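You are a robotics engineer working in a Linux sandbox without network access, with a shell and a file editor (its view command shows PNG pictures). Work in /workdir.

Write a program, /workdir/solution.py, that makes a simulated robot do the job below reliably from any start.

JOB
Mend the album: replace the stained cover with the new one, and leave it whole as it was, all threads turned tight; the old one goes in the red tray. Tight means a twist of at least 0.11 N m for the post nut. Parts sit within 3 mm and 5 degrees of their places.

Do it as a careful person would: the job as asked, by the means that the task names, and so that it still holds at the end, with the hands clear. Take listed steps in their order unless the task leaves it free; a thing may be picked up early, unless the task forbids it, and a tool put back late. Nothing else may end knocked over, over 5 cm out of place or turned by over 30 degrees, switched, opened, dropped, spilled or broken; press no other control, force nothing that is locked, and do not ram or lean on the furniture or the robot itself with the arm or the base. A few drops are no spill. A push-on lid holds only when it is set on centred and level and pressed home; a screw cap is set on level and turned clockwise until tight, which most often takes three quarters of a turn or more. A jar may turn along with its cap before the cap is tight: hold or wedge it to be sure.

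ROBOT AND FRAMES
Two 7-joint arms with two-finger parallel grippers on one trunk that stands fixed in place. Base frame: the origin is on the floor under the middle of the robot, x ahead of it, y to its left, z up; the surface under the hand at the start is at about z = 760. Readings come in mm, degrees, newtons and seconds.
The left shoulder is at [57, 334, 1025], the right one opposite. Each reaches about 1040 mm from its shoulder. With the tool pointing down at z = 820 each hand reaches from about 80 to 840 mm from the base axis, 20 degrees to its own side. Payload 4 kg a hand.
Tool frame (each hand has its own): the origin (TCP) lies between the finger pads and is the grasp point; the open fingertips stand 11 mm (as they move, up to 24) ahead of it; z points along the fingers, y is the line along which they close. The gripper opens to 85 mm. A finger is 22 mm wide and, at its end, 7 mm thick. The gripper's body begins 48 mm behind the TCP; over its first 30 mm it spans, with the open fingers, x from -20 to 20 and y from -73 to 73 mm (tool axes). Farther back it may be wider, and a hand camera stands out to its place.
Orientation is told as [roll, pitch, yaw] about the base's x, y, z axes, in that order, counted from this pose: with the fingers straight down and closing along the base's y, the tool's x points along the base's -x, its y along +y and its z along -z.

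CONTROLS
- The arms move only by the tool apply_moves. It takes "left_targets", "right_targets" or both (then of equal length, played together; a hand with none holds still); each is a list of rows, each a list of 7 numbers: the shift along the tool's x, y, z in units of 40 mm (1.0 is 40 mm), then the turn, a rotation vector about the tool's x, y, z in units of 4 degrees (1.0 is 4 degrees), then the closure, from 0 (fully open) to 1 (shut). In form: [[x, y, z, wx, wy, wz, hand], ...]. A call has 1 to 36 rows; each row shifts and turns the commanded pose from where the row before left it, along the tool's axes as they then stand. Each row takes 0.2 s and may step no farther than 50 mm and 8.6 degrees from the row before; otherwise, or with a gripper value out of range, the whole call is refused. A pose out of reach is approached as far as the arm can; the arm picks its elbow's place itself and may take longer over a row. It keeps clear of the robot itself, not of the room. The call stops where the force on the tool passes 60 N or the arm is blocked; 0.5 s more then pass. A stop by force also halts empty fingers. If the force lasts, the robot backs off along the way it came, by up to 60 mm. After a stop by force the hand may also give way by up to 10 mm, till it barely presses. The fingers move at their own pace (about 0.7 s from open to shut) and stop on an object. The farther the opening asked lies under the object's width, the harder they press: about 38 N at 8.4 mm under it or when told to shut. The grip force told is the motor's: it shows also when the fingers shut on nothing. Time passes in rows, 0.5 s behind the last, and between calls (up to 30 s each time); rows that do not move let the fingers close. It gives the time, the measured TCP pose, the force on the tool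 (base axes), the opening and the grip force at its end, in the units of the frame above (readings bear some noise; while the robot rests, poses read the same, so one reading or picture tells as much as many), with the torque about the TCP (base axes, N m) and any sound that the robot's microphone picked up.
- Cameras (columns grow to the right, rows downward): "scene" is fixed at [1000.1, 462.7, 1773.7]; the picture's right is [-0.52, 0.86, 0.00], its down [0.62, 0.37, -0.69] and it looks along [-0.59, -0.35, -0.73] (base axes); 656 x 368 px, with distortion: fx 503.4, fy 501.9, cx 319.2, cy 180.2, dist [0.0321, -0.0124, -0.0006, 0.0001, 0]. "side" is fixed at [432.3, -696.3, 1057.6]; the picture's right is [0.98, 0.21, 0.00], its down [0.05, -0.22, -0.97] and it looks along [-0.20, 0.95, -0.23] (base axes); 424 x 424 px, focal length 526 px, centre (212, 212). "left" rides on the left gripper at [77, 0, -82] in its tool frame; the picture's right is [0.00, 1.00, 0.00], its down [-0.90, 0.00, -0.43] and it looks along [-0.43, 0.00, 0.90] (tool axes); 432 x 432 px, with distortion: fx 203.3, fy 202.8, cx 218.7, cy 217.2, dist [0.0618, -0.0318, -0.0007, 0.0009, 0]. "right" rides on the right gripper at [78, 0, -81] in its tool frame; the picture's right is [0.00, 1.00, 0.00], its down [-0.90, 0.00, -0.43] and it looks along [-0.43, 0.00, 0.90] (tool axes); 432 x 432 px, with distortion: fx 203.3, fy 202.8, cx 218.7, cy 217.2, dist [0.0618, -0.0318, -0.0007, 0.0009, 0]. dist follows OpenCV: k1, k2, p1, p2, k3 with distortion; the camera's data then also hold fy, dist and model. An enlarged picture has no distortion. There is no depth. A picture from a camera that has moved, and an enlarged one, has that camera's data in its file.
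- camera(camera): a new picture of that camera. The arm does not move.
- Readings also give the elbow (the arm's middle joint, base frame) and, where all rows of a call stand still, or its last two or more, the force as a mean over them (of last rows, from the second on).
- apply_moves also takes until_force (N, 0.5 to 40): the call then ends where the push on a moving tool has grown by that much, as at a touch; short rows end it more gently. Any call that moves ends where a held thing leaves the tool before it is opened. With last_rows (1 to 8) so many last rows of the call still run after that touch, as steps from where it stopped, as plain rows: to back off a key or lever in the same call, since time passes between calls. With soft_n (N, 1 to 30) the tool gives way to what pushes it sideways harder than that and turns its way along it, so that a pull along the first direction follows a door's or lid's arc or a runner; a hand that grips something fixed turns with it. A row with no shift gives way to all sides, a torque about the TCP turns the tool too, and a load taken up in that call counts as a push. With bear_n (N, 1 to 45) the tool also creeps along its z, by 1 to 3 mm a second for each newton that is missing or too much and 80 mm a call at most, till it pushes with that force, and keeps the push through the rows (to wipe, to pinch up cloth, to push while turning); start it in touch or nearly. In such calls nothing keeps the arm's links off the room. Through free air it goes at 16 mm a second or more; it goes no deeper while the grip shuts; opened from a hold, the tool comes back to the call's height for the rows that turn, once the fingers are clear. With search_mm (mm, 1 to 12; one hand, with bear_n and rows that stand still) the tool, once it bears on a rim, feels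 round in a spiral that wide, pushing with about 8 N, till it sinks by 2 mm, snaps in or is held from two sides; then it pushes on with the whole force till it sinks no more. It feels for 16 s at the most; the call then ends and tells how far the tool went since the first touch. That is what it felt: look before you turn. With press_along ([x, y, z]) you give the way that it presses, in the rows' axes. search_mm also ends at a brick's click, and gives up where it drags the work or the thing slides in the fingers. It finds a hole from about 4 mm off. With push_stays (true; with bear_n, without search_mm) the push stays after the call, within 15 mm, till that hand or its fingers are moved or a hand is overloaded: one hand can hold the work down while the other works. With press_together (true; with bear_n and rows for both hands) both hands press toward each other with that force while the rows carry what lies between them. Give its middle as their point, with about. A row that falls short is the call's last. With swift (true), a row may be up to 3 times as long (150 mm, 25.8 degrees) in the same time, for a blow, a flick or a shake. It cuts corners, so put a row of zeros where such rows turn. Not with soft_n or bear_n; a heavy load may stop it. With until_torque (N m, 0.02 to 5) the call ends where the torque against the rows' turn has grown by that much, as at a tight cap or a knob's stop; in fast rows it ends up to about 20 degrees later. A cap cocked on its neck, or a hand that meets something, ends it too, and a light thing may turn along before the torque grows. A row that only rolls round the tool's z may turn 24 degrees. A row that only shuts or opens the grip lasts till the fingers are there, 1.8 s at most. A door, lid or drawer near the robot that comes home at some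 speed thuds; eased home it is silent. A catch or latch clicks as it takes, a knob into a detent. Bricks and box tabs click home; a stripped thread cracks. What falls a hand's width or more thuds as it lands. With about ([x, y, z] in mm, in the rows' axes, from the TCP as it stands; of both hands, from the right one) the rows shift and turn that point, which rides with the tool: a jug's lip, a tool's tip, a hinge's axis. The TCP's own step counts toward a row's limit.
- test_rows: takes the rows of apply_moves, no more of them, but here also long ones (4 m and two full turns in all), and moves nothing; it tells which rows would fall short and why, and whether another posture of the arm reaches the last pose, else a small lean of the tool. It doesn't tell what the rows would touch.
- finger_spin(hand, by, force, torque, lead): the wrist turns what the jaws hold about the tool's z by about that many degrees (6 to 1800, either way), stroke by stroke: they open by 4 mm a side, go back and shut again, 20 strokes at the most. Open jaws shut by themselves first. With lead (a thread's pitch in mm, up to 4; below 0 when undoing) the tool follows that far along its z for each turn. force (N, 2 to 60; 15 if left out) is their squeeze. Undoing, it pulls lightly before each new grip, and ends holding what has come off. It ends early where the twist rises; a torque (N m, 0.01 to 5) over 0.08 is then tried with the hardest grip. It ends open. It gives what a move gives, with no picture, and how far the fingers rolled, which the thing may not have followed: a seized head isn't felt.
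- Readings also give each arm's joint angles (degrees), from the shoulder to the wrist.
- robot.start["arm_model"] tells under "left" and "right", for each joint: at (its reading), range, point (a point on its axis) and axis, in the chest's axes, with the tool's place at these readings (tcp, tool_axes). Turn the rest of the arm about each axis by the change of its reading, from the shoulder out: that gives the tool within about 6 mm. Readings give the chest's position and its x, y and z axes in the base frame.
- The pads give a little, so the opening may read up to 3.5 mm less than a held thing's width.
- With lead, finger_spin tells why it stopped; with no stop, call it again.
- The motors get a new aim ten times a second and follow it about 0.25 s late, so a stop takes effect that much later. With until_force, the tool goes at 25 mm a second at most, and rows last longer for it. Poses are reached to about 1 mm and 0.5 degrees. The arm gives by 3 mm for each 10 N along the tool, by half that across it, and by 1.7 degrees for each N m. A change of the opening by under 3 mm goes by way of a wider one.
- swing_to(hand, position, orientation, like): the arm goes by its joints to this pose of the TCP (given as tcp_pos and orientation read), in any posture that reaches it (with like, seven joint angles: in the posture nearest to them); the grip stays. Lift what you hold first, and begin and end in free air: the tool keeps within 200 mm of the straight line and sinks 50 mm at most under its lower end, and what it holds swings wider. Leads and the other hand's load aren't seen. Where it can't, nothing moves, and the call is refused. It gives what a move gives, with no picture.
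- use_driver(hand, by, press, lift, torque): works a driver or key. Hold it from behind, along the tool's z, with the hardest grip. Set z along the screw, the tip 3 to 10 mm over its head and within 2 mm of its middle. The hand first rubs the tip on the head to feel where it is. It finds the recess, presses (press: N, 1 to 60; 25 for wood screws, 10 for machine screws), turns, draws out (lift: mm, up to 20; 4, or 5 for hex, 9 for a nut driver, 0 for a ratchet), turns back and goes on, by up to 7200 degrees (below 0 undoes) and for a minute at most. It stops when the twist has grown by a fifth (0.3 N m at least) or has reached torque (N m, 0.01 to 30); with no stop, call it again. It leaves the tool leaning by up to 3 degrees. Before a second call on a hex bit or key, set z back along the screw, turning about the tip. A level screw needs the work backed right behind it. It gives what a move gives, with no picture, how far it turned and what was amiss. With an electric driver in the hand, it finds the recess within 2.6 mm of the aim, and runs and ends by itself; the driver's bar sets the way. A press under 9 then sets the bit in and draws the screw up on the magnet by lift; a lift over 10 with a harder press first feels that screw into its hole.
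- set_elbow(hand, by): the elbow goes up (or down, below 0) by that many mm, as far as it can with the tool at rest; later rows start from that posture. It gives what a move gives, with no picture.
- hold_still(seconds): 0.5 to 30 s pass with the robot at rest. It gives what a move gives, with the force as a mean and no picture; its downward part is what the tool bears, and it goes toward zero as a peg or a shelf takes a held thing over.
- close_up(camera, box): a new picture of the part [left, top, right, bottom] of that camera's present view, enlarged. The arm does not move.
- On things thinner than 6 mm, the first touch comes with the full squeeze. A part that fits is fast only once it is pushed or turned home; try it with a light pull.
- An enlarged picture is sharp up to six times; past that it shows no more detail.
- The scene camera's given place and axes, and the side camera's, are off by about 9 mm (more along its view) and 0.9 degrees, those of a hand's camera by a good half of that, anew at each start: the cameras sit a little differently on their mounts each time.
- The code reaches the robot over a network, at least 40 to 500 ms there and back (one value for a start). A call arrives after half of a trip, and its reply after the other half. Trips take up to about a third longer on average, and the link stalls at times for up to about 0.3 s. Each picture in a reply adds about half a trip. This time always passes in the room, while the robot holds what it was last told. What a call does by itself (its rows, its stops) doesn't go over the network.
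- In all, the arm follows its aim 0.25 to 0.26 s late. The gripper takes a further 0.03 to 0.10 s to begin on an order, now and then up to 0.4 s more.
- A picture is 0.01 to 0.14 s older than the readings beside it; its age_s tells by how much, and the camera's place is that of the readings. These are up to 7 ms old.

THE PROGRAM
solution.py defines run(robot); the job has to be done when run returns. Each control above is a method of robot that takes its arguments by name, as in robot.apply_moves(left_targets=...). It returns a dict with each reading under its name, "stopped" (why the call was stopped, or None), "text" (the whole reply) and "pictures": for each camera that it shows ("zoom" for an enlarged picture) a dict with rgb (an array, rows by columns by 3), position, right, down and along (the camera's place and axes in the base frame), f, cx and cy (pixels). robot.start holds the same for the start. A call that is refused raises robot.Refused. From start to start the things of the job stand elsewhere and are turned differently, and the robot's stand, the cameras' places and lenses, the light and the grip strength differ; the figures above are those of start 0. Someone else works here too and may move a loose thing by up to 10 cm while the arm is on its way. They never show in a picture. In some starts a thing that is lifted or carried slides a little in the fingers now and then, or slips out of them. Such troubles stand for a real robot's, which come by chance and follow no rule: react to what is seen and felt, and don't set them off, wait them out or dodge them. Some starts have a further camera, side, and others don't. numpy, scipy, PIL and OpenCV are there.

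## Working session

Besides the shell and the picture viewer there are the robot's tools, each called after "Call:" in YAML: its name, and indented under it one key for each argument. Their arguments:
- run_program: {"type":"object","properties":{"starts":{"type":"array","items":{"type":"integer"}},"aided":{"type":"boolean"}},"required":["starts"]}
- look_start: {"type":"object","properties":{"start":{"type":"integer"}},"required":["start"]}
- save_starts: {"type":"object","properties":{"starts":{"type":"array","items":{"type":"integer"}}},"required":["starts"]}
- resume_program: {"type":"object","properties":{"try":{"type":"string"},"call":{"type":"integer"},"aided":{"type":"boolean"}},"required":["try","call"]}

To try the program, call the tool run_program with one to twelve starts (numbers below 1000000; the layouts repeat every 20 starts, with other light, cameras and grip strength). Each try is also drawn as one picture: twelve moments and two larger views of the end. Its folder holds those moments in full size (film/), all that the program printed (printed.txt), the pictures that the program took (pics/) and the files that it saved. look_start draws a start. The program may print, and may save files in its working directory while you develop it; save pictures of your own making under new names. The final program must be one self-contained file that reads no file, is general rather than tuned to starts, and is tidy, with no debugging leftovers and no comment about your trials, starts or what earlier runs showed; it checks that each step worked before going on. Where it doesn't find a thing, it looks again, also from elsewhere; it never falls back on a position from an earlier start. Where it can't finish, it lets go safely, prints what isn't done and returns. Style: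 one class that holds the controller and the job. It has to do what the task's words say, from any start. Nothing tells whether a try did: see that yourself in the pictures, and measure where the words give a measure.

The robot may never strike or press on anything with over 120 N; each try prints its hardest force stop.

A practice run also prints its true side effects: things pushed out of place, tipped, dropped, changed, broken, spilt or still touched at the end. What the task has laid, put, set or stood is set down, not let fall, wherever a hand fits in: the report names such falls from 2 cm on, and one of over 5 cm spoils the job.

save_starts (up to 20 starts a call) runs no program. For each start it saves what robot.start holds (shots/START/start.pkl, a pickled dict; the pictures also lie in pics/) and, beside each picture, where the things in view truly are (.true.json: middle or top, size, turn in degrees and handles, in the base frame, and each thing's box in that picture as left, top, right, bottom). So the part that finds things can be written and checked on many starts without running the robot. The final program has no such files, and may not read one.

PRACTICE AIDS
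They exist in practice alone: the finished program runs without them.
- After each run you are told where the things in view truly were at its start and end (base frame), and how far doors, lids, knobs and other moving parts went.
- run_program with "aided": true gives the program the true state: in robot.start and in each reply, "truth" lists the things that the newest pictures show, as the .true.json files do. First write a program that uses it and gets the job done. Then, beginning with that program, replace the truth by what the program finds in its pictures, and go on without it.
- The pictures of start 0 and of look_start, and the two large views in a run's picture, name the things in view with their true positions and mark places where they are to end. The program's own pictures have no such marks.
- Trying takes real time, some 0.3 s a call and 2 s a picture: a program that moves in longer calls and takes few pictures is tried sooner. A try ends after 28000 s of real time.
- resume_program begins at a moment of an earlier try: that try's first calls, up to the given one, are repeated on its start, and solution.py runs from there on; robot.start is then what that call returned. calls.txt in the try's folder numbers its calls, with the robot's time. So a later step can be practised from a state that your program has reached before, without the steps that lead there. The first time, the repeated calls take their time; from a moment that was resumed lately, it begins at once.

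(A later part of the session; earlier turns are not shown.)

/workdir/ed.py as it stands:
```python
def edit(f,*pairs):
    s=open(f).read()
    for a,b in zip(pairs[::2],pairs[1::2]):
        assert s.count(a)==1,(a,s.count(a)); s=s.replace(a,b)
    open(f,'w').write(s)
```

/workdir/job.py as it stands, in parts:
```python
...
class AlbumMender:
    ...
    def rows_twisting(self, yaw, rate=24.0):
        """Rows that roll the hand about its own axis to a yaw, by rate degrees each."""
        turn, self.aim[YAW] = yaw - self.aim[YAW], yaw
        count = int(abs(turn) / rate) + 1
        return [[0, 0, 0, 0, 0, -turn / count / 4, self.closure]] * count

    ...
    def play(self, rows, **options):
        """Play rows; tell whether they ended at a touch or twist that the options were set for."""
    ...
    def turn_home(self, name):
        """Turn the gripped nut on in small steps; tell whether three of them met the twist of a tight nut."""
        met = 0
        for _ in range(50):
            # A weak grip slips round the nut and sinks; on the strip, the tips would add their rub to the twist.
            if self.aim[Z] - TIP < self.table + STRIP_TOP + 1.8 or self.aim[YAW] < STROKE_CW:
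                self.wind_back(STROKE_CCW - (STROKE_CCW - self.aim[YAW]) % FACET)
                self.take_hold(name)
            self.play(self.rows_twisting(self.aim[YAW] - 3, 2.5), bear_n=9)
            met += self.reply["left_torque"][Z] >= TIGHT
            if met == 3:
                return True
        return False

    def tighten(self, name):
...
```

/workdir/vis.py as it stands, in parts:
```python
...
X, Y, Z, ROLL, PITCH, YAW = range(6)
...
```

Call:
run_program:
  starts: [500,501,502,503,504,505,506,507,508,509,510,511]

```text
start 500: the program ran to its end; ended at 1039 s after 486 calls; force stops 0; side effects: none; picture: runs/043_start500/film.png
truly, at the start (base frame, mm): album middle [430.0, 85.0, 784.0], turned -113.0 degrees; new cover middle [362.0, 275.0, 777.0], turned -99.0 degrees; spine strip middle [447.0, 125.0, 796.0], turned -113.0 degrees; post nut middle [409.0, 141.0, 805.0], turned -113.0 degrees; post nut middle [486.0, 108.0, 805.0], turned -113.0 degrees; stained cover middle [430.0, 85.0, 787.0], turned -113.0 degrees; red tray top [377.0, -120.0, 764.0], turned -90.0 degrees; cover board middle [615.0, 220.0, 761.0], turned -87.0 degrees; red tray middle [377.0, -120.0, 771.0], turned -90.0 degrees; bone folder middle [725.0, 289.0, 763.0], turned -82.0 degrees; blank board middle [615.0, -30.0, 761.0], turned 2.0 degrees; eraser middle [730.0, 160.0, 766.0], turned -70.0 degrees; blank board middle [620.0, 70.0, 761.0], turned -3.0 degrees
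truly, at the end (base frame, mm): album middle [416.0, 64.0, 784.0], turned -99.0 degrees; new cover middle [416.0, 64.0, 787.0], turned -99.0 degrees; spine strip middle [423.0, 106.0, 796.0], turned -99.0 degrees; post nut middle [382.0, 113.0, 805.0], turned 3.0 degrees; post nut middle [465.0, 100.0, 805.0], turned 33.0 degrees; stained cover middle [376.0, -131.0, 769.0], turned -90.0 degrees; red tray top [377.0, -120.0, 764.0], turned -90.0 degrees; blank board middle [620.0, 70.0, 761.0], turned -3.0 degrees; red tray middle [377.0, -120.0, 771.0], turned -90.0 degrees; blank board middle [615.0, -30.0, 761.0], turned 2.0 degrees; cover rest middle [362.0, 274.0, 766.0], turned -9.0 degrees; cover board middle [615.0, 220.0, 761.0], turned -87.0 degrees; red thread tail middle [608.0, -571.0, 763.0]; pencil middle [745.0, 0.0, 764.0], turned 82.0 degrees; eraser middle [730.0, 160.0, 766.0], turned -70.0 degrees; red thread middle [618.0, -551.0, 763.0]
The album is mended.

start 501: the program ran to its end; ended at 1026 s after 497 calls; force stops 0; side effects: none; picture: runs/043_start501/film.png
truly, at the start (base frame, mm): album middle [528.0, 35.0, 784.0], turned -85.0 degrees; new cover middle [447.0, 220.0, 777.0], turned -82.0 degrees; spine strip middle [523.0, 78.0, 796.0], turned -85.0 degrees; post nut middle [482.0, 74.0, 805.0], turned -85.0 degrees; post nut middle [565.0, 82.0, 805.0], turned -85.0 degrees; stained cover middle [528.0, 35.0, 787.0], turned -85.0 degrees; red tray top [477.0, -170.0, 764.0], turned -90.0 degrees; red tray middle [477.0, -170.0, 771.0], turned -90.0 degrees; blank board middle [715.0, -80.0, 761.0], turned 2.0 degrees; blank board middle [720.0, 20.0, 761.0], turned -3.0 degrees; pencil middle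 [845.0, -50.0, 764.0], turned 82.0 degrees; cover board middle [715.0, 170.0, 761.0], turned -87.0 degrees; eraser middle [830.0, 110.0, 766.0], turned -70.0 degrees; thread roll middle [902.0, -227.0, 783.0], turned -78.0 degrees
truly, at the end (base frame, mm): album middle [537.0, 32.0, 784.0], turned -79.0 degrees; new cover middle [537.0, 32.0, 787.0], turned -79.0 degrees; spine strip middle [529.0, 73.0, 796.0], turned -79.0 degrees; post nut middle [488.0, 66.0, 805.0], turned 36.0 degrees; post nut middle [570.0, 82.0, 805.0], turned 32.0 degrees; stained cover middle [479.0, -178.0, 769.0], turned -90.0 degrees; red tray top [477.0, -170.0, 764.0], turned -90.0 degrees; cover rest middle [447.0, 220.0, 766.0], turned 8.0 degrees; red tray middle [477.0, -170.0, 771.0], turned -90.0 degrees; blank board middle [720.0, 20.0, 761.0], turned -3.0 degrees; cover board middle [715.0, 170.0, 761.0], turned -87.0 degrees; blank board middle [715.0, -80.0, 761.0], turned 2.0 degrees
truly, parts that move: lamp switch turns from -12 (shut) to 12 (open) degrees: 12 at the start, 12 to 12 on the way, 12 at the end
Trouble: the strip is no longer under the hand.
The album is mended.

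start 502: the program ran to its end; ended at 1010 s after 471 calls; force stops 0; side effects: none; picture: runs/043_start502/film.png
truly, at the start (base frame, mm): album middle [388.0, 83.0, 784.0], turned -55.0 degrees; new cover middle [431.0, 265.0, 777.0], turned -68.0 degrees; spine strip middle [363.0, 118.0, 796.0], turned -55.0 degrees; post nut middle [329.0, 94.0, 805.0], turned -55.0 degrees; post nut middle [398.0, 142.0, 805.0], turned -55.0 degrees; stained cover middle [388.0, 83.0, 787.0], turned -55.0 degrees; red tray top [377.0, -120.0, 764.0], turned -90.0 degrees; red tray middle [377.0, -120.0, 771.0], turned -90.0 degrees; blank board middle [615.0, -30.0, 761.0], turned 2.0 degrees; cover rest middle [431.0, 265.0, 766.0], turned 22.0 degrees; blank board middle [620.0, 70.0, 761.0], turned -3.0 degrees; cover board middle [615.0, 220.0, 761.0], turned -87.0 degrees; pencil middle [745.0, 0.0, 764.0], turned 82.0 degrees; bone folder middle [725.0, 288.0, 763.0], turned -82.0 degrees; thread roll middle [802.0, -177.0, 783.0], turned -78.0 degrees; eraser middle [730.0, 160.0, 766.0], turned -70.0 degrees
truly, at the end (base frame, mm): album middle [381.0, 81.0, 784.0], turned -44.0 degrees; new cover middle [382.0, 81.0, 787.0], turned -44.0 degrees; spine strip middle [351.0, 111.0, 796.0], turned -44.0 degrees; post nut middle [321.0, 81.0, 805.0], turned 72.0 degrees; post nut middle [379.0, 141.0, 805.0], turned 69.0 degrees; stained cover middle [378.0, -127.0, 769.0], turned -90.0 degrees; red tray top [377.0, -120.0, 764.0], turned -90.0 degrees; blank board middle [620.0, 70.0, 761.0], turned -3.0 degrees; red tray middle [377.0, -120.0, 771.0], turned -90.0 degrees; blank board middle [615.0, -30.0, 761.0], turned 2.0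 degrees; cover rest middle [431.0, 265.0, 766.0], turned 22.0 degrees; cover board middle [615.0, 220.0, 761.0], turned -87.0 degrees; red thread tail middle [608.0, -571.0, 763.0]; red thread middle [618.0, -551.0, 763.0]; eraser middle [730.0, 160.0, 766.0], turned -70.0 degrees; pencil middle [745.0, 0.0, 764.0], turned 82.0 degrees
The album is mended.

start 503: the program ran to its end; ended at 1205 s after 517 calls; force stops 0; side effects: none; picture: runs/043_start503/film.png
truly, at the start (base frame, mm): album middle [489.0, -36.0, 784.0], turned -104.0 degrees; new cover middle [545.0, 131.0, 777.0], turned -105.0 degrees; spine strip middle [499.0, 6.0, 796.0], turned -104.0 degrees; post nut middle [458.0, 16.0, 805.0], turned -104.0 degrees; post nut middle [540.0, -4.0, 805.0], turned -104.0 degrees; stained cover middle [489.0, -36.0, 787.0], turned -104.0 degrees; red tray top [477.0, -220.0, 764.0], turned -90.0 degrees; red tray middle [477.0, -220.0, 771.0], turned -90.0 degrees; blank board middle [715.0, -130.0, 761.0], turned 2.0 degrees; cover board middle [715.0, 120.0, 761.0], turned -87.0 degrees; blank board middle [720.0, -30.0, 761.0], turned -3.0 degrees; bone folder middle [825.0, 189.0, 763.0], turned -82.0 degrees; pencil middle [845.0, -100.0, 764.0], turned 82.0 degrees
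truly, at the end (base frame, mm): album middle [498.0, -39.0, 784.0], turned -100.0 degrees; new cover middle [498.0, -39.0, 787.0], turned -100.0 degrees; spine strip middle [506.0, 3.0, 796.0], turned -100.0 degrees; post nut middle [464.0, 11.0, 805.0], turned 38.0 degrees; post nut middle [547.0, -4.0, 805.0], turned 29.0 degrees; stained cover middle [475.0, -227.0, 769.0], turned -90.0 degrees; red tray top [477.0, -220.0, 764.0], turned -90.0 degrees; cover rest middle [545.0, 131.0, 766.0], turned -15.0 degrees; red tray middle [477.0, -220.0, 771.0], turned -90.0 degrees; cover board middle [715.0, 120.0, 761.0], turned -87.0 degrees; blank board middle [720.0, -30.0, 761.0], turned -3.0 degrees; blank board middle [715.0, -130.0, 761.0], turned 2.0 degrees
Trouble: the strip is no longer under the hand.
Trouble: the fingers have not caught the strip.
The album is mended.

start 504: the program ran to its end; ended at 1091 s after 557 calls; force stops 0; side effects: none; picture: runs/043_start504/film.png
truly, at the start (base frame, mm): album middle [374.0, 111.0, 784.0], turned -84.0 degrees; new cover middle [333.0, 252.0, 777.0], turned -92.0 degrees; spine strip middle [370.0, 154.0, 796.0], turned -84.0 degrees; post nut middle [328.0, 150.0, 805.0], turned -84.0 degrees; post nut middle [411.0, 158.0, 805.0], turned -84.0 degrees; stained cover middle [374.0, 111.0, 787.0], turned -84.0 degrees; red tray top [377.0, -120.0, 764.0], turned -90.0 degrees; red tray middle [377.0, -120.0, 771.0], turned -90.0 degrees; blank board middle [615.0, -30.0, 761.0], turned 2.0 degrees; cover board middle [615.0, 220.0, 761.0], turned -87.0 degrees; blank board middle [620.0, 70.0, 761.0], turned -3.0 degrees; bone folder middle [725.0, 289.0, 763.0],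 turned -82.0 degrees; pencil middle [745.0, 0.0, 764.0], turned 82.0 degrees
truly, at the end (base frame, mm): album middle [371.0, 104.0, 784.0], turned -74.0 degrees; new cover middle [371.0, 104.0, 787.0], turned -74.0 degrees; spine strip middle [360.0, 146.0, 796.0], turned -74.0 degrees; post nut middle [319.0, 134.0, 805.0], turned 35.0 degrees; post nut middle [400.0, 157.0, 805.0], turned 35.0 degrees; stained cover middle [376.0, -130.0, 769.0], turned -90.0 degrees; red tray top [377.0, -120.0, 764.0], turned -90.0 degrees; blank board middle [620.0, 70.0, 761.0], turned -3.0 degrees; red tray middle [377.0, -120.0, 771.0], turned -90.0 degrees; blank board middle [615.0, -30.0, 761.0], turned 2.0 degrees; cover rest middle [333.0, 251.0, 766.0], turned -2.0 degrees; cover board middle [615.0, 220.0, 761.0], turned -87.0 degrees; red thread tail middle [608.0, -571.0, 763.0]; eraser middle [730.0, 160.0, 766.0], turned -70.0 degrees; pencil middle [745.0, 0.0, 764.0], turned 82.0 degrees; red thread middle [618.0, -551.0, 763.0]
Trouble: the stained cover slipped out of the fingers.
Trouble: the new cover slipped out of the fingers.
Trouble: the new cover slipped out of the fingers.
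The album is mended.

start 505: the program ran to its end; ended at 1324 s after 600 calls; force stops 0; side effects: none; picture: runs/043_start505/film.png
truly, at the start (base frame, mm): album middle [412.0, 16.0, 784.0], turned -125.0 degrees; new cover middle [378.0, 227.0, 777.0], turned -101.0 degrees; spine strip middle [436.0, 52.0, 796.0], turned -125.0 degrees; post nut middle [402.0, 76.0, 805.0], turned -125.0 degrees; post nut middle [471.0, 28.0, 805.0], turned -125.0 degrees; stained cover middle [412.0, 16.0, 787.0], turned -125.0 degrees; red tray top [377.0, -170.0, 764.0], turned -90.0 degrees; red tray middle [377.0, -170.0, 771.0], turned -90.0 degrees; cover board middle [615.0, 170.0, 761.0], turned -87.0 degrees; bone folder middle [725.0, 238.0, 763.0], turned -82.0 degrees; blank board middle [615.0, -80.0, 761.0], turned 2.0 degrees; blank board middle [620.0, 20.0, 761.0], turned -3.0 degrees; eraser middle [730.0, 110.0, 766.0], turned -70.0 degrees
truly, at the end (base frame, mm): album middle [414.0, 14.0, 784.0], turned -119.0 degrees; new cover middle [414.0, 14.0, 787.0], turned -119.0 degrees; spine strip middle [434.0, 51.0, 796.0], turned -119.0 degrees; post nut middle [398.0, 72.0, 805.0], turned -1.0 degrees; post nut middle [471.0, 31.0, 805.0], turned 122.0 degrees; stained cover middle [378.0, -176.0, 769.0], turned -90.0 degrees; red tray top [377.0, -170.0, 764.0], turned -90.0 degrees; blank board middle [620.0, 20.0, 761.0], turned -3.0 degrees; cover rest middle [378.0, 227.0, 766.0], turned -11.0 degrees; cover board middle [615.0, 170.0, 761.0], turned -87.0 degrees; blank board middle [615.0, -80.0, 761.0], turned 2.0 degrees; red tray middle [377.0, -170.0, 771.0], turned -90.0 degrees; eraser middle [730.0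, 110.0, 766.0], turned -70.0 degrees; red thread tail middle [608.0, -621.0, 763.0]; red thread middle [618.0, -601.0, 763.0]; pencil middle [745.0, -50.0, 764.0], turned 82.0 degrees
truly, parts that move: lamp switch turns from -12 (shut) to 12 (open) degrees: 12 at the start, 12 to 12 on the way, 12 at the end
Trouble: the far nut slipped out of the fingers.
The far nut has toppled; turning it over.
Trouble: the strip is no longer under the hand.
The album is mended.

start 506: the program ran to its end; ended at 1043 s after 448 calls; force stops 0; side effects: none; picture: runs/043_start506/film.png
truly, at the start (base frame, mm): album middle [385.0, 77.0, 784.0], turned -87.0 degrees; new cover middle [341.0, 215.0, 777.0], turned -94.0 degrees; spine strip middle [383.0, 120.0, 796.0], turned -87.0 degrees; post nut middle [341.0, 118.0, 805.0], turned -87.0 degrees; post nut middle [425.0, 122.0, 805.0], turned -87.0 degrees; stained cover middle [385.0, 77.0, 787.0], turned -87.0 degrees; red tray top [377.0, -120.0, 764.0], turned -90.0 degrees; blank board middle [615.0, -30.0, 761.0], turned 2.0 degrees; red tray middle [377.0, -120.0, 771.0], turned -90.0 degrees; blank board middle [620.0, 70.0, 761.0], turned -3.0 degrees; pencil middle [745.0, 0.0, 764.0], turned 82.0 degrees; thread roll middle [802.0, -177.0, 783.0], turned -78.0 degrees; cover board middle [615.0, 220.0, 761.0], turned -87.0 degrees; bone folder middle [725.0, 288.0, 763.0], turned -82.0 degrees; eraser middle [730.0, 160.0, 766.0], turned -70.0 degrees; ruler middle [795.0, 100.0, 761.0], turned -88.0 degrees
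truly, at the end (base frame, mm): album middle [381.0, 71.0, 784.0], turned -76.0 degrees; new cover middle [380.0, 70.0, 787.0], turned -76.0 degrees; spine strip middle [371.0, 112.0, 796.0], turned -76.0 degrees; post nut middle [329.0, 102.0, 805.0], turned 40.0 degrees; post nut middle [411.0, 122.0, 805.0], turned 36.0 degrees; stained cover middle [376.0, -130.0, 769.0], turned -90.0 degrees; red tray top [377.0, -120.0, 764.0], turned -90.0 degrees; blank board middle [620.0, 70.0, 761.0], turned -3.0 degrees; red tray middle [377.0, -120.0, 771.0], turned -90.0 degrees; blank board middle [615.0, -30.0, 761.0], turned 2.0 degrees; cover rest middle [341.0, 215.0, 766.0], turned -4.0 degrees; cover board middle [615.0, 220.0, 761.0], turned -87.0 degrees; red thread tail middle [608.0, -571.0, 763.0]; pencil middle [745.0, 0.0, 764.0], turned 82.0 degrees; red thread middle [618.0, -551.0, 763.0]
The album is mended.

start 507: the program ran to its end; ended at 1090 s after 530 calls; force stops 0; side effects: none; picture: runs/043_start507/film.png
truly, at the start (base frame, mm): album middle [418.0, 113.0, 784.0], turned -102.0 degrees; new cover middle [449.0, 291.0, 777.0], turned -66.0 degrees; spine strip middle [426.0, 156.0, 796.0], turned -102.0 degrees; post nut middle [385.0, 164.0, 805.0], turned -102.0 degrees; post nut middle [468.0, 147.0, 805.0], turned -102.0 degrees; stained cover middle [418.0, 113.0, 787.0], turned -102.0 degrees; red tray top [427.0, -70.0, 764.0], turned -90.0 degrees; red tray middle [427.0, -70.0, 771.0], turned -90.0 degrees; blank board middle [665.0, 20.0, 761.0], turned 2.0 degrees; cover board middle [665.0, 270.0, 761.0], turned -87.0 degrees; bone folder middle [775.0, 338.0, 763.0], turned -82.0 degrees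; blank board middle [670.0, 120.0, 761.0], turned -3.0 degrees
truly, at the end (base frame, mm): album middle [436.0, 102.0, 784.0], turned -92.0 degrees; new cover middle [435.0, 101.0, 787.0], turned -92.0 degrees; spine strip middle [437.0, 144.0, 796.0], turned -92.0 degrees; post nut middle [395.0, 146.0, 805.0], turned 39.0 degrees; post nut middle [479.0, 143.0, 805.0], turned 32.0 degrees; stained cover middle [424.0, -81.0, 769.0], turned -90.0 degrees; red tray top [427.0, -70.0, 764.0], turned -90.0 degrees; red tray middle [427.0, -70.0, 771.0], turned -90.0 degrees; blank board middle [665.0, 20.0, 761.0], turned 2.0 degrees; blank board middle [670.0, 120.0, 761.0], turned -3.0 degrees; cover rest middle [449.0, 291.0, 766.0], turned 24.0 degrees; curved needle middle [598.0, -499.0, 763.0], turned 84.0 degrees; cover board middle [665.0, 270.0, 761.0], turned -87.0 degrees; red thread tail middle [658.0, -521.0, 763.0]
truly, parts that move: lamp switch turns from -12 (shut) to 12 (open) degrees: 12 at the start, 12 to 12 on the way, 12 at the end
Trouble: the stained cover slipped out of the fingers.
Trouble: the new cover slipped out of the fingers.
The album is mended.

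start 508: the program ran to its end; ended at 1003 s after 446 calls; force stops 0; side effects: none; picture: runs/043_start508/film.png
truly, at the start (base frame, mm): album middle [419.0, 64.0, 784.0], turned -92.0 degrees; new cover middle [375.0, 227.0, 777.0], turned -118.0 degrees; spine strip middle [420.0, 107.0, 796.0], turned -92.0 degrees; post nut middle [378.0, 109.0, 805.0], turned -92.0 degrees; post nut middle [462.0, 105.0, 805.0], turned -92.0 degrees; stained cover middle [419.0, 64.0, 787.0], turned -92.0 degrees; red tray top [377.0, -170.0, 764.0], turned -90.0 degrees; red tray middle [377.0, -170.0, 771.0], turned -90.0 degrees; blank board middle [615.0, -80.0, 761.0], turned 2.0 degrees; blank board middle [620.0, 20.0, 761.0], turned -3.0 degrees; pencil middle [745.0, -50.0, 764.0], turned 82.0 degrees; cover board middle [615.0, 170.0, 761.0], turned -87.0 degrees; eraser middle [730.0, 110.0, 766.0], turned -70.0 degrees
truly, at the end (base frame, mm): album middle [427.0, 63.0, 784.0], turned -87.0 degrees; new cover middle [427.0, 63.0, 787.0], turned -87.0 degrees; spine strip middle [425.0, 106.0, 796.0], turned -87.0 degrees; post nut middle [382.0, 104.0, 805.0], turned 34.0 degrees; post nut middle [466.0, 108.0, 805.0], turned 31.0 degrees; stained cover middle [375.0, -180.0, 769.0], turned -90.0 degrees; red tray top [377.0, -170.0, 764.0], turned -90.0 degrees; blank board middle [620.0, 20.0, 761.0], turned -3.0 degrees; cover rest middle [375.0, 227.0, 766.0], turned -28.0 degrees; cover board middle [615.0, 170.0, 761.0], turned -87.0 degrees; blank board middle [615.0, -80.0, 761.0], turned 2.0 degrees; red tray middle [377.0, -170.0, 771.0], turned -90.0 degrees; eraser middle [730.0, 110.0, 766.0], turned -70.0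 degrees; red thread tail middle [608.0, -621.0, 763.0]; pencil middle [745.0, -50.0, 764.0], turned 82.0 degrees; red thread middle [618.0, -601.0, 763.0]
truly, parts that move: lamp switch turns from -12 (shut) to 12 (open) degrees: 12 at the start, 12 to 12 on the way, 12 at the end
The album is mended.

start 509: the program ran to its end; ended at 948 s after 457 calls; force stops 0; side effects: none; picture: runs/043_start509/film.png
truly, at the start (base frame, mm): album middle [500.0, -34.0, 784.0], turned -110.0 degrees; new cover middle [489.0, 159.0, 777.0], turned -91.0 degrees; spine strip middle [515.0, 6.0, 796.0], turned -110.0 degrees; post nut middle [475.0, 21.0, 805.0], turned -110.0 degrees; post nut middle [554.0, -8.0, 805.0], turned -110.0 degrees; stained cover middle [500.0, -34.0, 787.0], turned -110.0 degrees; red tray top [477.0, -220.0, 764.0], turned -90.0 degrees; red tray middle [477.0, -220.0, 771.0], turned -90.0 degrees; cover board middle [715.0, 120.0, 761.0], turned -87.0 degrees; blank board middle [720.0, -30.0, 761.0], turned -3.0 degrees
truly, at the end (base frame, mm): album middle [496.0, -43.0, 784.0], turned -106.0 degrees; new cover middle [496.0, -43.0, 787.0], turned -105.0 degrees; spine strip middle [508.0, -2.0, 796.0], turned -105.0 degrees; post nut middle [467.0, 10.0, 805.0], turned 9.0 degrees; post nut middle [548.0, -13.0, 805.0], turned 35.0 degrees; stained cover middle [479.0, -226.0, 769.0], turned -90.0 degrees; red tray top [477.0, -220.0, 764.0], turned -90.0 degrees; cover rest middle [489.0, 159.0, 766.0], turned -1.0 degrees; red tray middle [477.0, -220.0, 771.0], turned -90.0 degrees; cover board middle [715.0, 120.0, 761.0], turned -87.0 degrees; blank board middle [720.0, -30.0, 761.0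], turned -3.0 degrees; blank board middle [715.0, -130.0, 761.0], turned 2.0 degrees
Trouble: the strip slipped out of the fingers.
The album is mended.

start 510: the program ran to its end; ended at 989 s after 491 calls; force stops 0; side effects: none; picture: runs/043_start510/film.png
truly, at the start (base frame, mm): album middle [456.0, -15.0, 784.0], turned -73.0 degrees; new cover middle [494.0, 150.0, 777.0], turned -105.0 degrees; spine strip middle [444.0, 26.0, 796.0], turned -73.0 degrees; post nut middle [403.0, 13.0, 805.0], turned -73.0 degrees; post nut middle [484.0, 38.0, 805.0], turned -73.0 degrees; stained cover middle [456.0, -15.0, 787.0], turned -73.0 degrees; red tray top [427.0, -220.0, 764.0], turned -90.0 degrees; red tray middle [427.0, -220.0, 771.0], turned -90.0 degrees; blank board middle [665.0, -130.0, 761.0], turned 2.0 degrees; blank board middle [670.0, -30.0, 761.0], turned -3.0 degrees; pencil middle [795.0, -100.0, 764.0], turned 82.0 degrees; red thread end middle [804.0, -312.0, 763.0]; thread roll middle [852.0, -277.0, 783.0], turned -78.0 degrees; cover board middle [665.0, 120.0, 761.0], turned -87.0 degrees
truly, at the end (base frame, mm): album middle [451.0, -17.0, 784.0], turned -58.0 degrees; new cover middle [451.0, -16.0, 787.0], turned -58.0 degrees; spine strip middle [429.0, 19.0, 796.0], turned -58.0 degrees; post nut middle [393.0, -3.0, 805.0], turned 71.0 degrees; post nut middle [464.0, 42.0, 805.0], turned 69.0 degrees; stained cover middle [425.0, -230.0, 769.0], turned -90.0 degrees; red tray top [427.0, -220.0, 764.0], turned -90.0 degrees; cover rest middle [494.0, 150.0, 766.0], turned -15.0 degrees; cover board middle [665.0, 120.0, 761.0], turned -87.0 degrees; blank board middle [670.0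, -30.0, 761.0], turned -3.0 degrees; red tray middle [427.0, -220.0, 771.0], turned -90.0 degrees; blank board middle [665.0, -130.0, 761.0], turned 2.0 degrees; eraser middle [780.0, 60.0, 766.0], turned -70.0 degrees
Trouble: the stained cover slipped out of the fingers.
The album is mended.

start 511: the program ran to its end; ended at 963 s after 475 calls; force stops 0; side effects: none; picture: runs/043_start511/film.png
truly, at the start (base frame, mm): album middle [506.0, 22.0, 784.0], turned -78.0 degrees; new cover middle [476.0, 239.0, 777.0], turned -102.0 degrees; spine strip middle [496.0, 64.0, 796.0], turned -78.0 degrees; post nut middle [455.0, 55.0, 805.0], turned -78.0 degrees; post nut middle [537.0, 73.0, 805.0], turned -78.0 degrees; stained cover middle [506.0, 22.0, 787.0], turned -78.0 degrees; red tray top [477.0, -170.0, 764.0], turned -90.0 degrees; red tray middle [477.0, -170.0, 771.0], turned -90.0 degrees; cover board middle [715.0, 170.0, 761.0], turned -87.0 degrees; blank board middle [715.0, -80.0, 761.0], turned 2.0 degrees; blank board middle [720.0, 20.0, 761.0], turned -3.0 degrees
truly, at the end (base frame, mm): album middle [500.0, 13.0, 784.0], turned -69.0 degrees; new cover middle [500.0, 13.0, 787.0], turned -69.0 degrees; spine strip middle [485.0, 53.0, 796.0], turned -69.0 degrees; post nut middle [445.0, 39.0, 805.0], turned 4.0 degrees; post nut middle [524.0, 68.0, 805.0], turned 39.0 degrees; stained cover middle [476.0, -179.0, 769.0], turned -90.0 degrees; red tray top [477.0, -170.0, 764.0], turned -90.0 degrees; cover rest middle [476.0, 239.0, 766.0], turned -12.0 degrees; red tray middle [477.0, -170.0, 771.0], turned -90.0 degrees; blank board middle [720.0, 20.0, 761.0], turned -3.0 degrees; cover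 board middle [715.0, 170.0, 761.0], turned -87.0 degrees; blank board middle [715.0, -80.0, 761.0], turned 2.0 degrees
Trouble: the new cover slipped out of the fingers.
The far nut is not where it was; looking for it.
The album is mended.
```

```bash
cd /workdir && python - <<'E'
from ed import edit
edit('job.py','''            if met == 3:
                return True
''','''            if met == 3:
                self.play(self.rows_twisting(self.aim[YAW] - 7, 2.5), bear_n=9)   # a margin for the sensor's noise
                return True
''')
E
cat vis.py job.py > solution.py && cp solution.py final_044.py && awk 'length>120' solution.py | wc -l && python -c "import solution" && diff final_043.py solution.py
```

```text
0
1248a1249
>                 self.play(self.rows_twisting(self.aim[YAW] - 7, 2.5), bear_n=9)   # a margin for the sensor's noise
```

Call:
run_program:
  starts: [512,513,514,515,516,517,518,519,520,521]

```text
start 512: the program ran to its end; ended at 998 s after 469 calls; force stops 0; side effects: none; picture: runs/044_start512/film.png
truly, at the start (base frame, mm): album middle [492.0, 133.0, 784.0], turned -96.0 degrees; new cover middle [515.0, 317.0, 777.0], turned -102.0 degrees; spine strip middle [497.0, 176.0, 796.0], turned -96.0 degrees; post nut middle [455.0, 180.0, 805.0], turned -96.0 degrees; post nut middle [539.0, 171.0, 805.0], turned -96.0 degrees; stained cover middle [492.0, 133.0, 787.0], turned -96.0 degrees; red tray top [477.0, -70.0, 764.0], turned -90.0 degrees; red tray middle [477.0, -70.0, 771.0], turned -90.0 degrees; cover rest middle [515.0, 317.0, 766.0], turned -12.0 degrees; cover board middle [715.0, 270.0, 761.0], turned -87.0 degrees; blank board middle [715.0, 20.0, 761.0], turned 2.0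 degrees; bone folder middle [825.0, 338.0, 763.0], turned -82.0 degrees; blank board middle [720.0, 120.0, 761.0], turned -3.0 degrees
truly, at the end (base frame, mm): album middle [500.0, 124.0, 784.0], turned -88.0 degrees; new cover middle [500.0, 124.0, 787.0], turned -87.0 degrees; spine strip middle [499.0, 167.0, 796.0], turned -88.0 degrees; post nut middle [456.0, 165.0, 805.0], turned 29.0 degrees; post nut middle [540.0, 169.0, 805.0], turned 29.0 degrees; stained cover middle [474.0, -80.0, 769.0], turned -90.0 degrees; red tray top [477.0, -70.0, 764.0], turned -90.0 degrees; red tray middle [477.0, -70.0, 771.0], turned -90.0 degrees; blank board middle [715.0, 20.0, 761.0], turned 2.0 degrees; cover rest middle [515.0, 317.0, 766.0], turned -12.0 degrees; blank board middle [720.0, 120.0, 761.0], turned -3.0 degrees; curved needle middle [648.0, -499.0, 763.0], turned 84.0 degrees
The album is mended.

start 513: the program ran to its end; ended at 1004 s after 475 calls; force stops 0; side effects: none; picture: runs/044_start513/film.png
truly, at the start (base frame, mm): album middle [560.0, 84.0, 784.0], turned -55.0 degrees; new cover middle [526.0, 279.0, 777.0], turned -67.0 degrees; spine strip middle [535.0, 119.0, 796.0], turned -55.0 degrees; post nut middle [501.0, 95.0, 805.0], turned -55.0 degrees; post nut middle [570.0, 143.0, 805.0], turned -55.0 degrees; stained cover middle [560.0, 84.0, 787.0], turned -55.0 degrees; red tray top [527.0, -120.0, 764.0], turned -90.0 degrees; red tray middle [527.0, -120.0, 771.0], turned -90.0 degrees; cover rest middle [526.0, 279.0, 766.0], turned 23.0 degrees; cover board middle [765.0, 220.0, 761.0], turned -87.0 degrees; blank board middle [765.0, -30.0, 761.0], turned 2.0 degrees
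truly, at the end (base frame, mm): album middle [562.0, 79.0, 784.0], turned -46.0 degrees; new cover middle [562.0, 79.0, 787.0], turned -46.0 degrees; spine strip middle [532.0, 111.0, 796.0], turned -46.0 degrees; post nut middle [501.0, 81.0, 805.0], turned 22.0 degrees; post nut middle [562.0, 139.0, 805.0], turned 65.0 degrees; stained cover middle [526.0, -130.0, 769.0], turned -90.0 degrees; red tray top [527.0, -120.0, 764.0], turned -90.0 degrees; red tray middle [527.0, -120.0, 771.0], turned -90.0 degrees; cover rest middle [526.0, 279.0, 766.0], turned 23.0 degrees; blank board middle [770.0, 70.0, 761.0], turned -3.0 degrees; blank board middle [765.0, -30.0, 761.0], turned 2.0 degrees
The album is mended.

start 514: the program ran to its end; ended at 1109 s after 512 calls; force stops 0; side effects: none; picture: runs/044_start514/film.png
truly, at the start (base frame, mm): album middle [487.0, 55.0, 784.0], turned -89.0 degrees; new cover middle [537.0, 232.0, 777.0], turned -55.0 degrees; spine strip middle [487.0, 98.0, 796.0], turned -89.0 degrees; post nut middle [445.0, 97.0, 805.0], turned -89.0 degrees; post nut middle [529.0, 98.0, 805.0], turned -89.0 degrees; stained cover middle [487.0, 55.0, 787.0], turned -89.0 degrees; red tray top [477.0, -170.0, 764.0], turned -90.0 degrees; red tray middle [477.0, -170.0, 771.0], turned -90.0 degrees; cover board middle [715.0, 170.0, 761.0], turned -87.0 degrees; blank board middle [715.0, -80.0, 761.0], turned 2.0 degrees; blank board middle [720.0, 20.0, 761.0], turned -3.0 degrees; bone folder middle [825.0, 239.0, 763.0], turned -82.0 degrees; eraser middle [830.0, 110.0, 766.0], turned -70.0 degrees
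truly, at the end (base frame, mm): album middle [491.0, 53.0, 784.0], turned -86.0 degrees; new cover middle [491.0, 53.0, 787.0], turned -86.0 degrees; spine strip middle [487.0, 96.0, 796.0], turned -86.0 degrees; post nut middle [446.0, 93.0, 805.0], turned 116.0 degrees; post nut middle [529.0, 99.0, 805.0], turned 21.0 degrees; stained cover middle [475.0, -180.0, 769.0], turned -90.0 degrees; red tray top [477.0, -170.0, 764.0], turned -90.0 degrees; cover rest middle [537.0, 232.0, 766.0], turned 35.0 degrees; red tray middle [477.0, -170.0, 771.0], turned -90.0 degrees; blank board middle [720.0, 20.0, 761.0], turned -3.0 degrees; cover board middle [715.0, 170.0, 761.0], turned -87.0 degrees; blank board middle [715.0, -80.0, 761.0], turned 2.0 degrees
Trouble: the stained cover slipped out of the fingers.
Trouble: the stained cover slipped out of the fingers.
Trouble: the near nut is no longer under the hand.
The album is mended.

start 515: the program ran to its end; ended at 1133 s after 572 calls; force stops 0; side effects: none; picture: runs/044_start515/film.png
truly, at the start (base frame, mm): album middle [376.0, 40.0, 784.0], turned -109.0 degrees; new cover middle [372.0, 239.0, 777.0], turned -61.0 degrees; spine strip middle [390.0, 81.0, 796.0], turned -109.0 degrees; post nut middle [350.0, 94.0, 805.0], turned -109.0 degrees; post nut middle [430.0, 68.0, 805.0], turned -109.0 degrees; stained cover middle [376.0, 40.0, 787.0], turned -109.0 degrees; red tray top [377.0, -170.0, 764.0], turned -90.0 degrees; blank board middle [615.0, -80.0, 761.0], turned 2.0 degrees; red tray middle [377.0, -170.0, 771.0], turned -90.0 degrees; blank board middle [620.0, 20.0, 761.0], turned -3.0 degrees; cover board middle [615.0, 170.0, 761.0], turned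 -87.0 degrees; pencil middle [745.0, -50.0, 764.0], turned 82.0 degrees; thread roll middle [802.0, -227.0, 783.0], turned -78.0 degrees; bone folder middle [725.0, 238.0, 763.0], turned -82.0 degrees; eraser middle [730.0, 110.0, 766.0], turned -70.0 degrees; ruler middle [795.0, 50.0, 761.0], turned -88.0 degrees
truly, at the end (base frame, mm): album middle [377.0, 33.0, 784.0], turned -96.0 degrees; new cover middle [376.0, 33.0, 787.0], turned -96.0 degrees; spine strip middle [382.0, 76.0, 796.0], turned -96.0 degrees; post nut middle [340.0, 80.0, 805.0], turned -2.0 degrees; post nut middle [423.0, 71.0, 805.0], turned 3.0 degrees; stained cover middle [377.0, -176.0, 769.0], turned -90.0 degrees; red tray top [377.0, -170.0, 764.0], turned -90.0 degrees; blank board middle [620.0, 20.0, 761.0], turned -3.0 degrees; cover rest middle [372.0, 239.0, 766.0], turned 29.0 degrees; cover board middle [615.0, 170.0, 761.0], turned -87.0 degrees; blank board middle [615.0, -80.0, 761.0], turned 2.0 degrees; red tray middle [377.0, -170.0, 771.0], turned -90.0 degrees; eraser middle [730.0, 110.0, 766.0], turned -70.0 degrees; red thread tail middle [608.0, -621.0, 763.0]; pencil middle [745.0, -50.0, 764.0], turned 82.0 degrees; red thread middle [618.0, -601.0, 763.0]
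Trouble: the strip is no longer under the hand.
Trouble: the far nut slipped out of the fingers.
The far nut has toppled; turning it over.
The album is mended.

start 516: the program ran to its end; ended at 1462 s after 635 calls; force stops 0; side effects: none; picture: runs/044_start516/film.png
truly, at the start (base frame, mm): album middle [535.0, 10.0, 784.0], turned -89.0 degrees; new cover middle [484.0, 180.0, 777.0], turned -97.0 degrees; spine strip middle [535.0, 53.0, 796.0], turned -89.0 degrees; post nut middle [493.0, 53.0, 805.0], turned -89.0 degrees; post nut middle [577.0, 54.0, 805.0], turned -89.0 degrees; stained cover middle [535.0, 10.0, 787.0], turned -89.0 degrees; red tray top [477.0, -220.0, 764.0], turned -90.0 degrees; red tray middle [477.0, -220.0, 771.0], turned -90.0 degrees; cover board middle [715.0, 120.0, 761.0], turned -87.0 degrees; blank board middle [715.0, -130.0, 761.0], turned 2.0 degrees; blank board middle [720.0, -30.0, 761.0], turned -3.0 degrees
truly, at the end (base frame, mm): album middle [523.0, 0.0, 784.0], turned -80.0 degrees; new cover middle [524.0, 0.0, 787.0], turned -80.0 degrees; spine strip middle [515.0, 42.0, 796.0], turned -80.0 degrees; post nut middle [475.0, 35.0, 805.0], turned 30.0 degrees; post nut middle [557.0, 49.0, 805.0], turned 162.0 degrees; stained cover middle [475.0, -230.0, 769.0], turned -90.0 degrees; red tray top [477.0, -220.0, 764.0], turned -90.0 degrees; cover rest middle [484.0, 180.0, 766.0], turned -7.0 degrees; red tray middle [477.0, -220.0, 771.0], turned -90.0 degrees; cover board middle [715.0, 120.0, 761.0], turned -87.0 degrees; blank board middle [720.0, -30.0, 761.0], turned -3.0 degrees; blank board middle [715.0, -130.0, 761.0], turned 2.0 degrees
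Trouble: the new cover slipped out of the fingers.
Trouble: the strip is no longer under the hand.
Trouble: the far nut slipped out of the fingers.
The far nut has toppled; turning it over.
The far nut has toppled; turning it over.
The album is mended.

start 517: the program ran to its end; ended at 1021 s after 494 calls; force stops 0; side effects: none; picture: runs/044_start517/film.png
truly, at the start (base frame, mm): album middle [453.0, -20.0, 784.0], turned -68.0 degrees; new cover middle [494.0, 146.0, 777.0], turned -95.0 degrees; spine strip middle [437.0, 20.0, 796.0], turned -68.0 degrees; post nut middle [398.0, 5.0, 805.0], turned -68.0 degrees; post nut middle [476.0, 36.0, 805.0], turned -68.0 degrees; stained cover middle [453.0, -20.0, 787.0], turned -68.0 degrees; red tray top [427.0, -220.0, 764.0], turned -90.0 degrees; red tray middle [427.0, -220.0, 771.0], turned -90.0 degrees; cover board middle [665.0, 120.0, 761.0], turned -87.0 degrees; blank board middle [665.0, -130.0, 761.0], turned 2.0 degrees; blank board middle [670.0, -30.0, 761.0], turned -3.0 degrees; bone folder middle [775.0, 188.0, 763.0], turned -82.0 degrees; pencil middle [795.0, -100.0, 764.0], turned 82.0 degrees; eraser middle [780.0, 60.0, 766.0], turned -70.0 degrees; thread roll middle [852.0, -277.0, 783.0], turned -78.0 degrees
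truly, at the end (base frame, mm): album middle [455.0, -24.0, 784.0], turned -65.0 degrees; new cover middle [455.0, -24.0, 787.0], turned -65.0 degrees; spine strip middle [436.0, 14.0, 796.0], turned -64.0 degrees; post nut middle [399.0, -4.0, 805.0], turned 62.0 degrees; post nut middle [475.0, 33.0, 805.0], turned 58.0 degrees; stained cover middle [429.0, -226.0, 769.0], turned -90.0 degrees; red tray top [427.0, -220.0, 764.0], turned -90.0 degrees; cover rest middle [494.0, 146.0, 766.0], turned -5.0 degrees; cover board middle [665.0, 120.0, 761.0], turned -87.0 degrees; blank board middle [670.0, -30.0, 761.0], turned -3.0 degrees; red tray middle [427.0, -220.0, 771.0], turned -90.0 degrees; blank board middle [665.0, -130.0, 761.0], turned 2.0 degrees; eraser middle [780.0, 60.0, 766.0], turned -70.0 degrees
Trouble: the stained cover slipped out of the fingers.
The album is mended.

start 518: the program ran to its end; ended at 929 s after 460 calls; force stops 0; side effects: none; picture: runs/044_start518/film.png
truly, at the start (base frame, mm): album middle [417.0, -29.0, 784.0], turned -58.0 degrees; new cover middle [370.0, 178.0, 777.0], turned -94.0 degrees; spine strip middle [395.0, 7.0, 796.0], turned -58.0 degrees; post nut middle [359.0, -15.0, 805.0], turned -58.0 degrees; post nut middle [430.0, 29.0, 805.0], turned -58.0 degrees; stained cover middle [417.0, -29.0, 787.0], turned -58.0 degrees; red tray top [377.0, -220.0, 764.0], turned -90.0 degrees; red tray middle [377.0, -220.0, 771.0], turned -90.0 degrees; blank board middle [615.0, -130.0, 761.0], turned 2.0 degrees; cover rest middle [370.0, 178.0, 766.0], turned -4.0 degrees; blank board middle [620.0, -30.0, 761.0], turned -3.0 degrees; cover board middle [615.0, 120.0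, 761.0], turned -87.0 degrees; pencil middle [745.0, -100.0, 764.0], turned 82.0 degrees; red thread end middle [754.0, -312.0, 763.0]; thread roll middle [802.0, -277.0, 783.0], turned -78.0 degrees
truly, at the end (base frame, mm): album middle [406.0, -38.0, 784.0], turned -45.0 degrees; new cover middle [405.0, -38.0, 787.0], turned -45.0 degrees; spine strip middle [375.0, -7.0, 796.0], turned -45.0 degrees; post nut middle [346.0, -37.0, 805.0], turned 69.0 degrees; post nut middle [405.0, 22.0, 805.0], turned 68.0 degrees; stained cover middle [377.0, -231.0, 769.0], turned -90.0 degrees; red tray top [377.0, -220.0, 764.0], turned -90.0 degrees; cover rest middle [370.0, 178.0, 766.0], turned -4.0 degrees; cover board middle [615.0, 120.0, 761.0], turned -87.0 degrees; blank board middle [620.0, -30.0, 761.0], turned -3.0 degrees; blank board middle [615.0, -130.0, 761.0], turned 2.0 degrees; eraser middle [730.0, 60.0, 766.0], turned -70.0 degrees; red tray middle [377.0, -220.0, 771.0], turned -90.0 degrees; bone folder middle [725.0, 188.0, 763.0], turned -82.0 degrees; red thread middle [618.0, -651.0, 763.0]; red thread tail middle [608.0, -671.0, 763.0]
The album is mended.

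start 519: the program ran to its end; ended at 1078 s after 483 calls; force stops 0; side effects: none; picture: runs/044_start519/film.png
truly, at the start (base frame, mm): album middle [477.0, 44.0, 784.0], turned -86.0 degrees; new cover middle [500.0, 211.0, 777.0], turned -118.0 degrees; spine strip middle [475.0, 87.0, 796.0], turned -86.0 degrees; post nut middle [433.0, 85.0, 805.0], turned -86.0 degrees; post nut middle [517.0, 90.0, 805.0], turned -86.0 degrees; stained cover middle [477.0, 44.0, 787.0], turned -86.0 degrees; red tray top [477.0, -120.0, 764.0], turned -90.0 degrees; red tray middle [477.0, -120.0, 771.0], turned -90.0 degrees; cover rest middle [500.0, 211.0, 766.0], turned -28.0 degrees; blank board middle [715.0, -30.0, 761.0], turned 2.0 degrees; cover board middle [715.0, 220.0, 761.0], turned -87.0 degrees
truly, at the end (base frame, mm): album middle [487.0, 39.0, 784.0], turned -80.0 degrees; new cover middle [487.0, 39.0, 787.0], turned -80.0 degrees; spine strip middle [480.0, 82.0, 796.0], turned 100.0 degrees; post nut middle [438.0, 74.0, 805.0], turned 27.0 degrees; post nut middle [521.0, 89.0, 805.0], turned 24.0 degrees; stained cover middle [474.0, -131.0, 769.0], turned -90.0 degrees; red tray top [477.0, -120.0, 764.0], turned -90.0 degrees; cover rest middle [500.0, 211.0, 766.0], turned -28.0 degrees; red tray middle [477.0, -120.0, 771.0], turned -90.0 degrees; blank board middle [720.0, 70.0, 761.0], turned -3.0 degrees; blank board middle [715.0, -30.0, 761.0], turned 2.0 degrees; cover board middle [715.0, 220.0, 761.0], turned -87.0 degrees; curved needle middle [648.0, -549.0, 763.0], turned 84.0 degrees
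Trouble: the strip slipped out of the fingers.
The album is mended.

start 520: the program ran to its end; ended at 1104 s after 523 calls; force stops 0; side effects: none; picture: runs/044_start520/film.png
truly, at the start (base frame, mm): album middle [430.0, 85.0, 784.0], turned -113.0 degrees; new cover middle [362.0, 274.0, 777.0], turned -99.0 degrees; spine strip middle [447.0, 125.0, 796.0], turned -113.0 degrees; post nut middle [409.0, 141.0, 805.0], turned -113.0 degrees; post nut middle [486.0, 108.0, 805.0], turned -113.0 degrees; stained cover middle [430.0, 85.0, 787.0], turned -113.0 degrees; red tray top [377.0, -120.0, 764.0], turned -90.0 degrees; red tray middle [377.0, -120.0, 771.0], turned -90.0 degrees; blank board middle [615.0, -30.0, 761.0], turned 2.0 degrees; cover board middle [615.0, 220.0, 761.0], turned -87.0 degrees; blank board middle [620.0, 70.0, 761.0], turned -3.0 degrees; bone folder middle [725.0, 288.0, 763.0], turned -82.0 degrees; lamp post middle [944.0, 392.0, 1115.0], turned to 0.0 degrees (shut 0.0, open 60.0)
truly, at the end (base frame, mm): album middle [439.0, 85.0, 784.0], turned -113.0 degrees; new cover middle [439.0, 85.0, 787.0], turned -113.0 degrees; spine strip middle [455.0, 125.0, 796.0], turned 67.0 degrees; post nut middle [417.0, 141.0, 805.0], turned -22.0 degrees; post nut middle [494.0, 109.0, 805.0], turned -7.0 degrees; stained cover middle [379.0, -126.0, 769.0], turned -90.0 degrees; red tray top [377.0, -121.0, 764.0], turned -90.0 degrees; blank board middle [620.0, 70.0, 761.0], turned -3.0 degrees; red tray middle [377.0, -121.0, 771.0], turned -90.0 degrees; blank board middle [615.0, -30.0, 761.0], turned 2.0 degrees; cover rest middle [362.0, 274.0, 766.0], turned -9.0 degrees; cover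 board middle [615.0, 220.0, 761.0], turned -87.0 degrees; red thread tail middle [608.0, -571.0, 763.0]; pencil middle [745.0, 0.0, 764.0], turned 82.0 degrees; eraser middle [730.0, 160.0, 766.0], turned -70.0 degrees; red thread middle [618.0, -551.0, 763.0]
truly, parts that move: lamp post turns from 0 (shut) to 60 (open) degrees: 0 at the start, 0 to 0 on the way, 0 at the end
Trouble: the stained cover slipped out of the fingers.
Trouble: the strip slipped out of the fingers.
The album is mended.

start 521: the program ran to its end; ended at 1130 s after 520 calls; force stops 0; side effects: none; picture: runs/044_start521/film.png
truly, at the start (base frame, mm): album middle [528.0, 35.0, 784.0], turned -85.0 degrees; new cover middle [447.0, 220.0, 777.0], turned -82.0 degrees; spine strip middle [524.0, 78.0, 796.0], turned -85.0 degrees; post nut middle [482.0, 74.0, 805.0], turned -85.0 degrees; post nut middle [565.0, 82.0, 805.0], turned -85.0 degrees; stained cover middle [528.0, 35.0, 787.0], turned -85.0 degrees; red tray top [477.0, -170.0, 764.0], turned -90.0 degrees; red tray middle [477.0, -170.0, 771.0], turned -90.0 degrees; blank board middle [715.0, -80.0, 761.0], turned 2.0 degrees; blank board middle [720.0, 20.0, 761.0], turned -3.0 degrees; pencil middle [845.0, -50.0, 764.0], turned 82.0 degrees; cover board middle [715.0, 170.0, 761.0], turned -87.0 degrees
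truly, at the end (base frame, mm): album middle [535.0, 37.0, 784.0], turned -80.0 degrees; new cover middle [535.0, 37.0, 787.0], turned -80.0 degrees; spine strip middle [528.0, 79.0, 796.0], turned -80.0 degrees; post nut middle [486.0, 72.0, 805.0], turned 123.0 degrees; post nut middle [569.0, 86.0, 805.0], turned 28.0 degrees; stained cover middle [479.0, -175.0, 769.0], turned -90.0 degrees; red tray top [477.0, -170.0, 764.0], turned -90.0 degrees; cover rest middle [447.0, 220.0, 766.0], turned 8.0 degrees; red tray middle [477.0, -170.0, 771.0], turned -90.0 degrees; blank board middle [720.0, 20.0, 761.0], turned -3.0 degrees; cover board middle [715.0, 170.0, 761.0], turned -87.0 degrees; blank board middle [715.0, -80.0, 761.0], turned 2.0 degrees
Trouble: something lies where the strip is to go.
While setting down: something lies where the strip is to go.
The near nut is not where it was; looking for it.
The album is mended.
```

```bash
cd /workdir && cmp solution.py final_044.py && echo "identical to last run version"; python3 -m py_compile solution.py && echo compiles; wc -l solution.py; grep -nE "open\(|pickle|truth|imwrite|\.save\(|imread" solution.py; grep -nE "^class |^def run" solution.py
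```

```text
identical to last run version
compiles
1440 solution.py
561:class AlbumMender:
1439:def run(robot):
```

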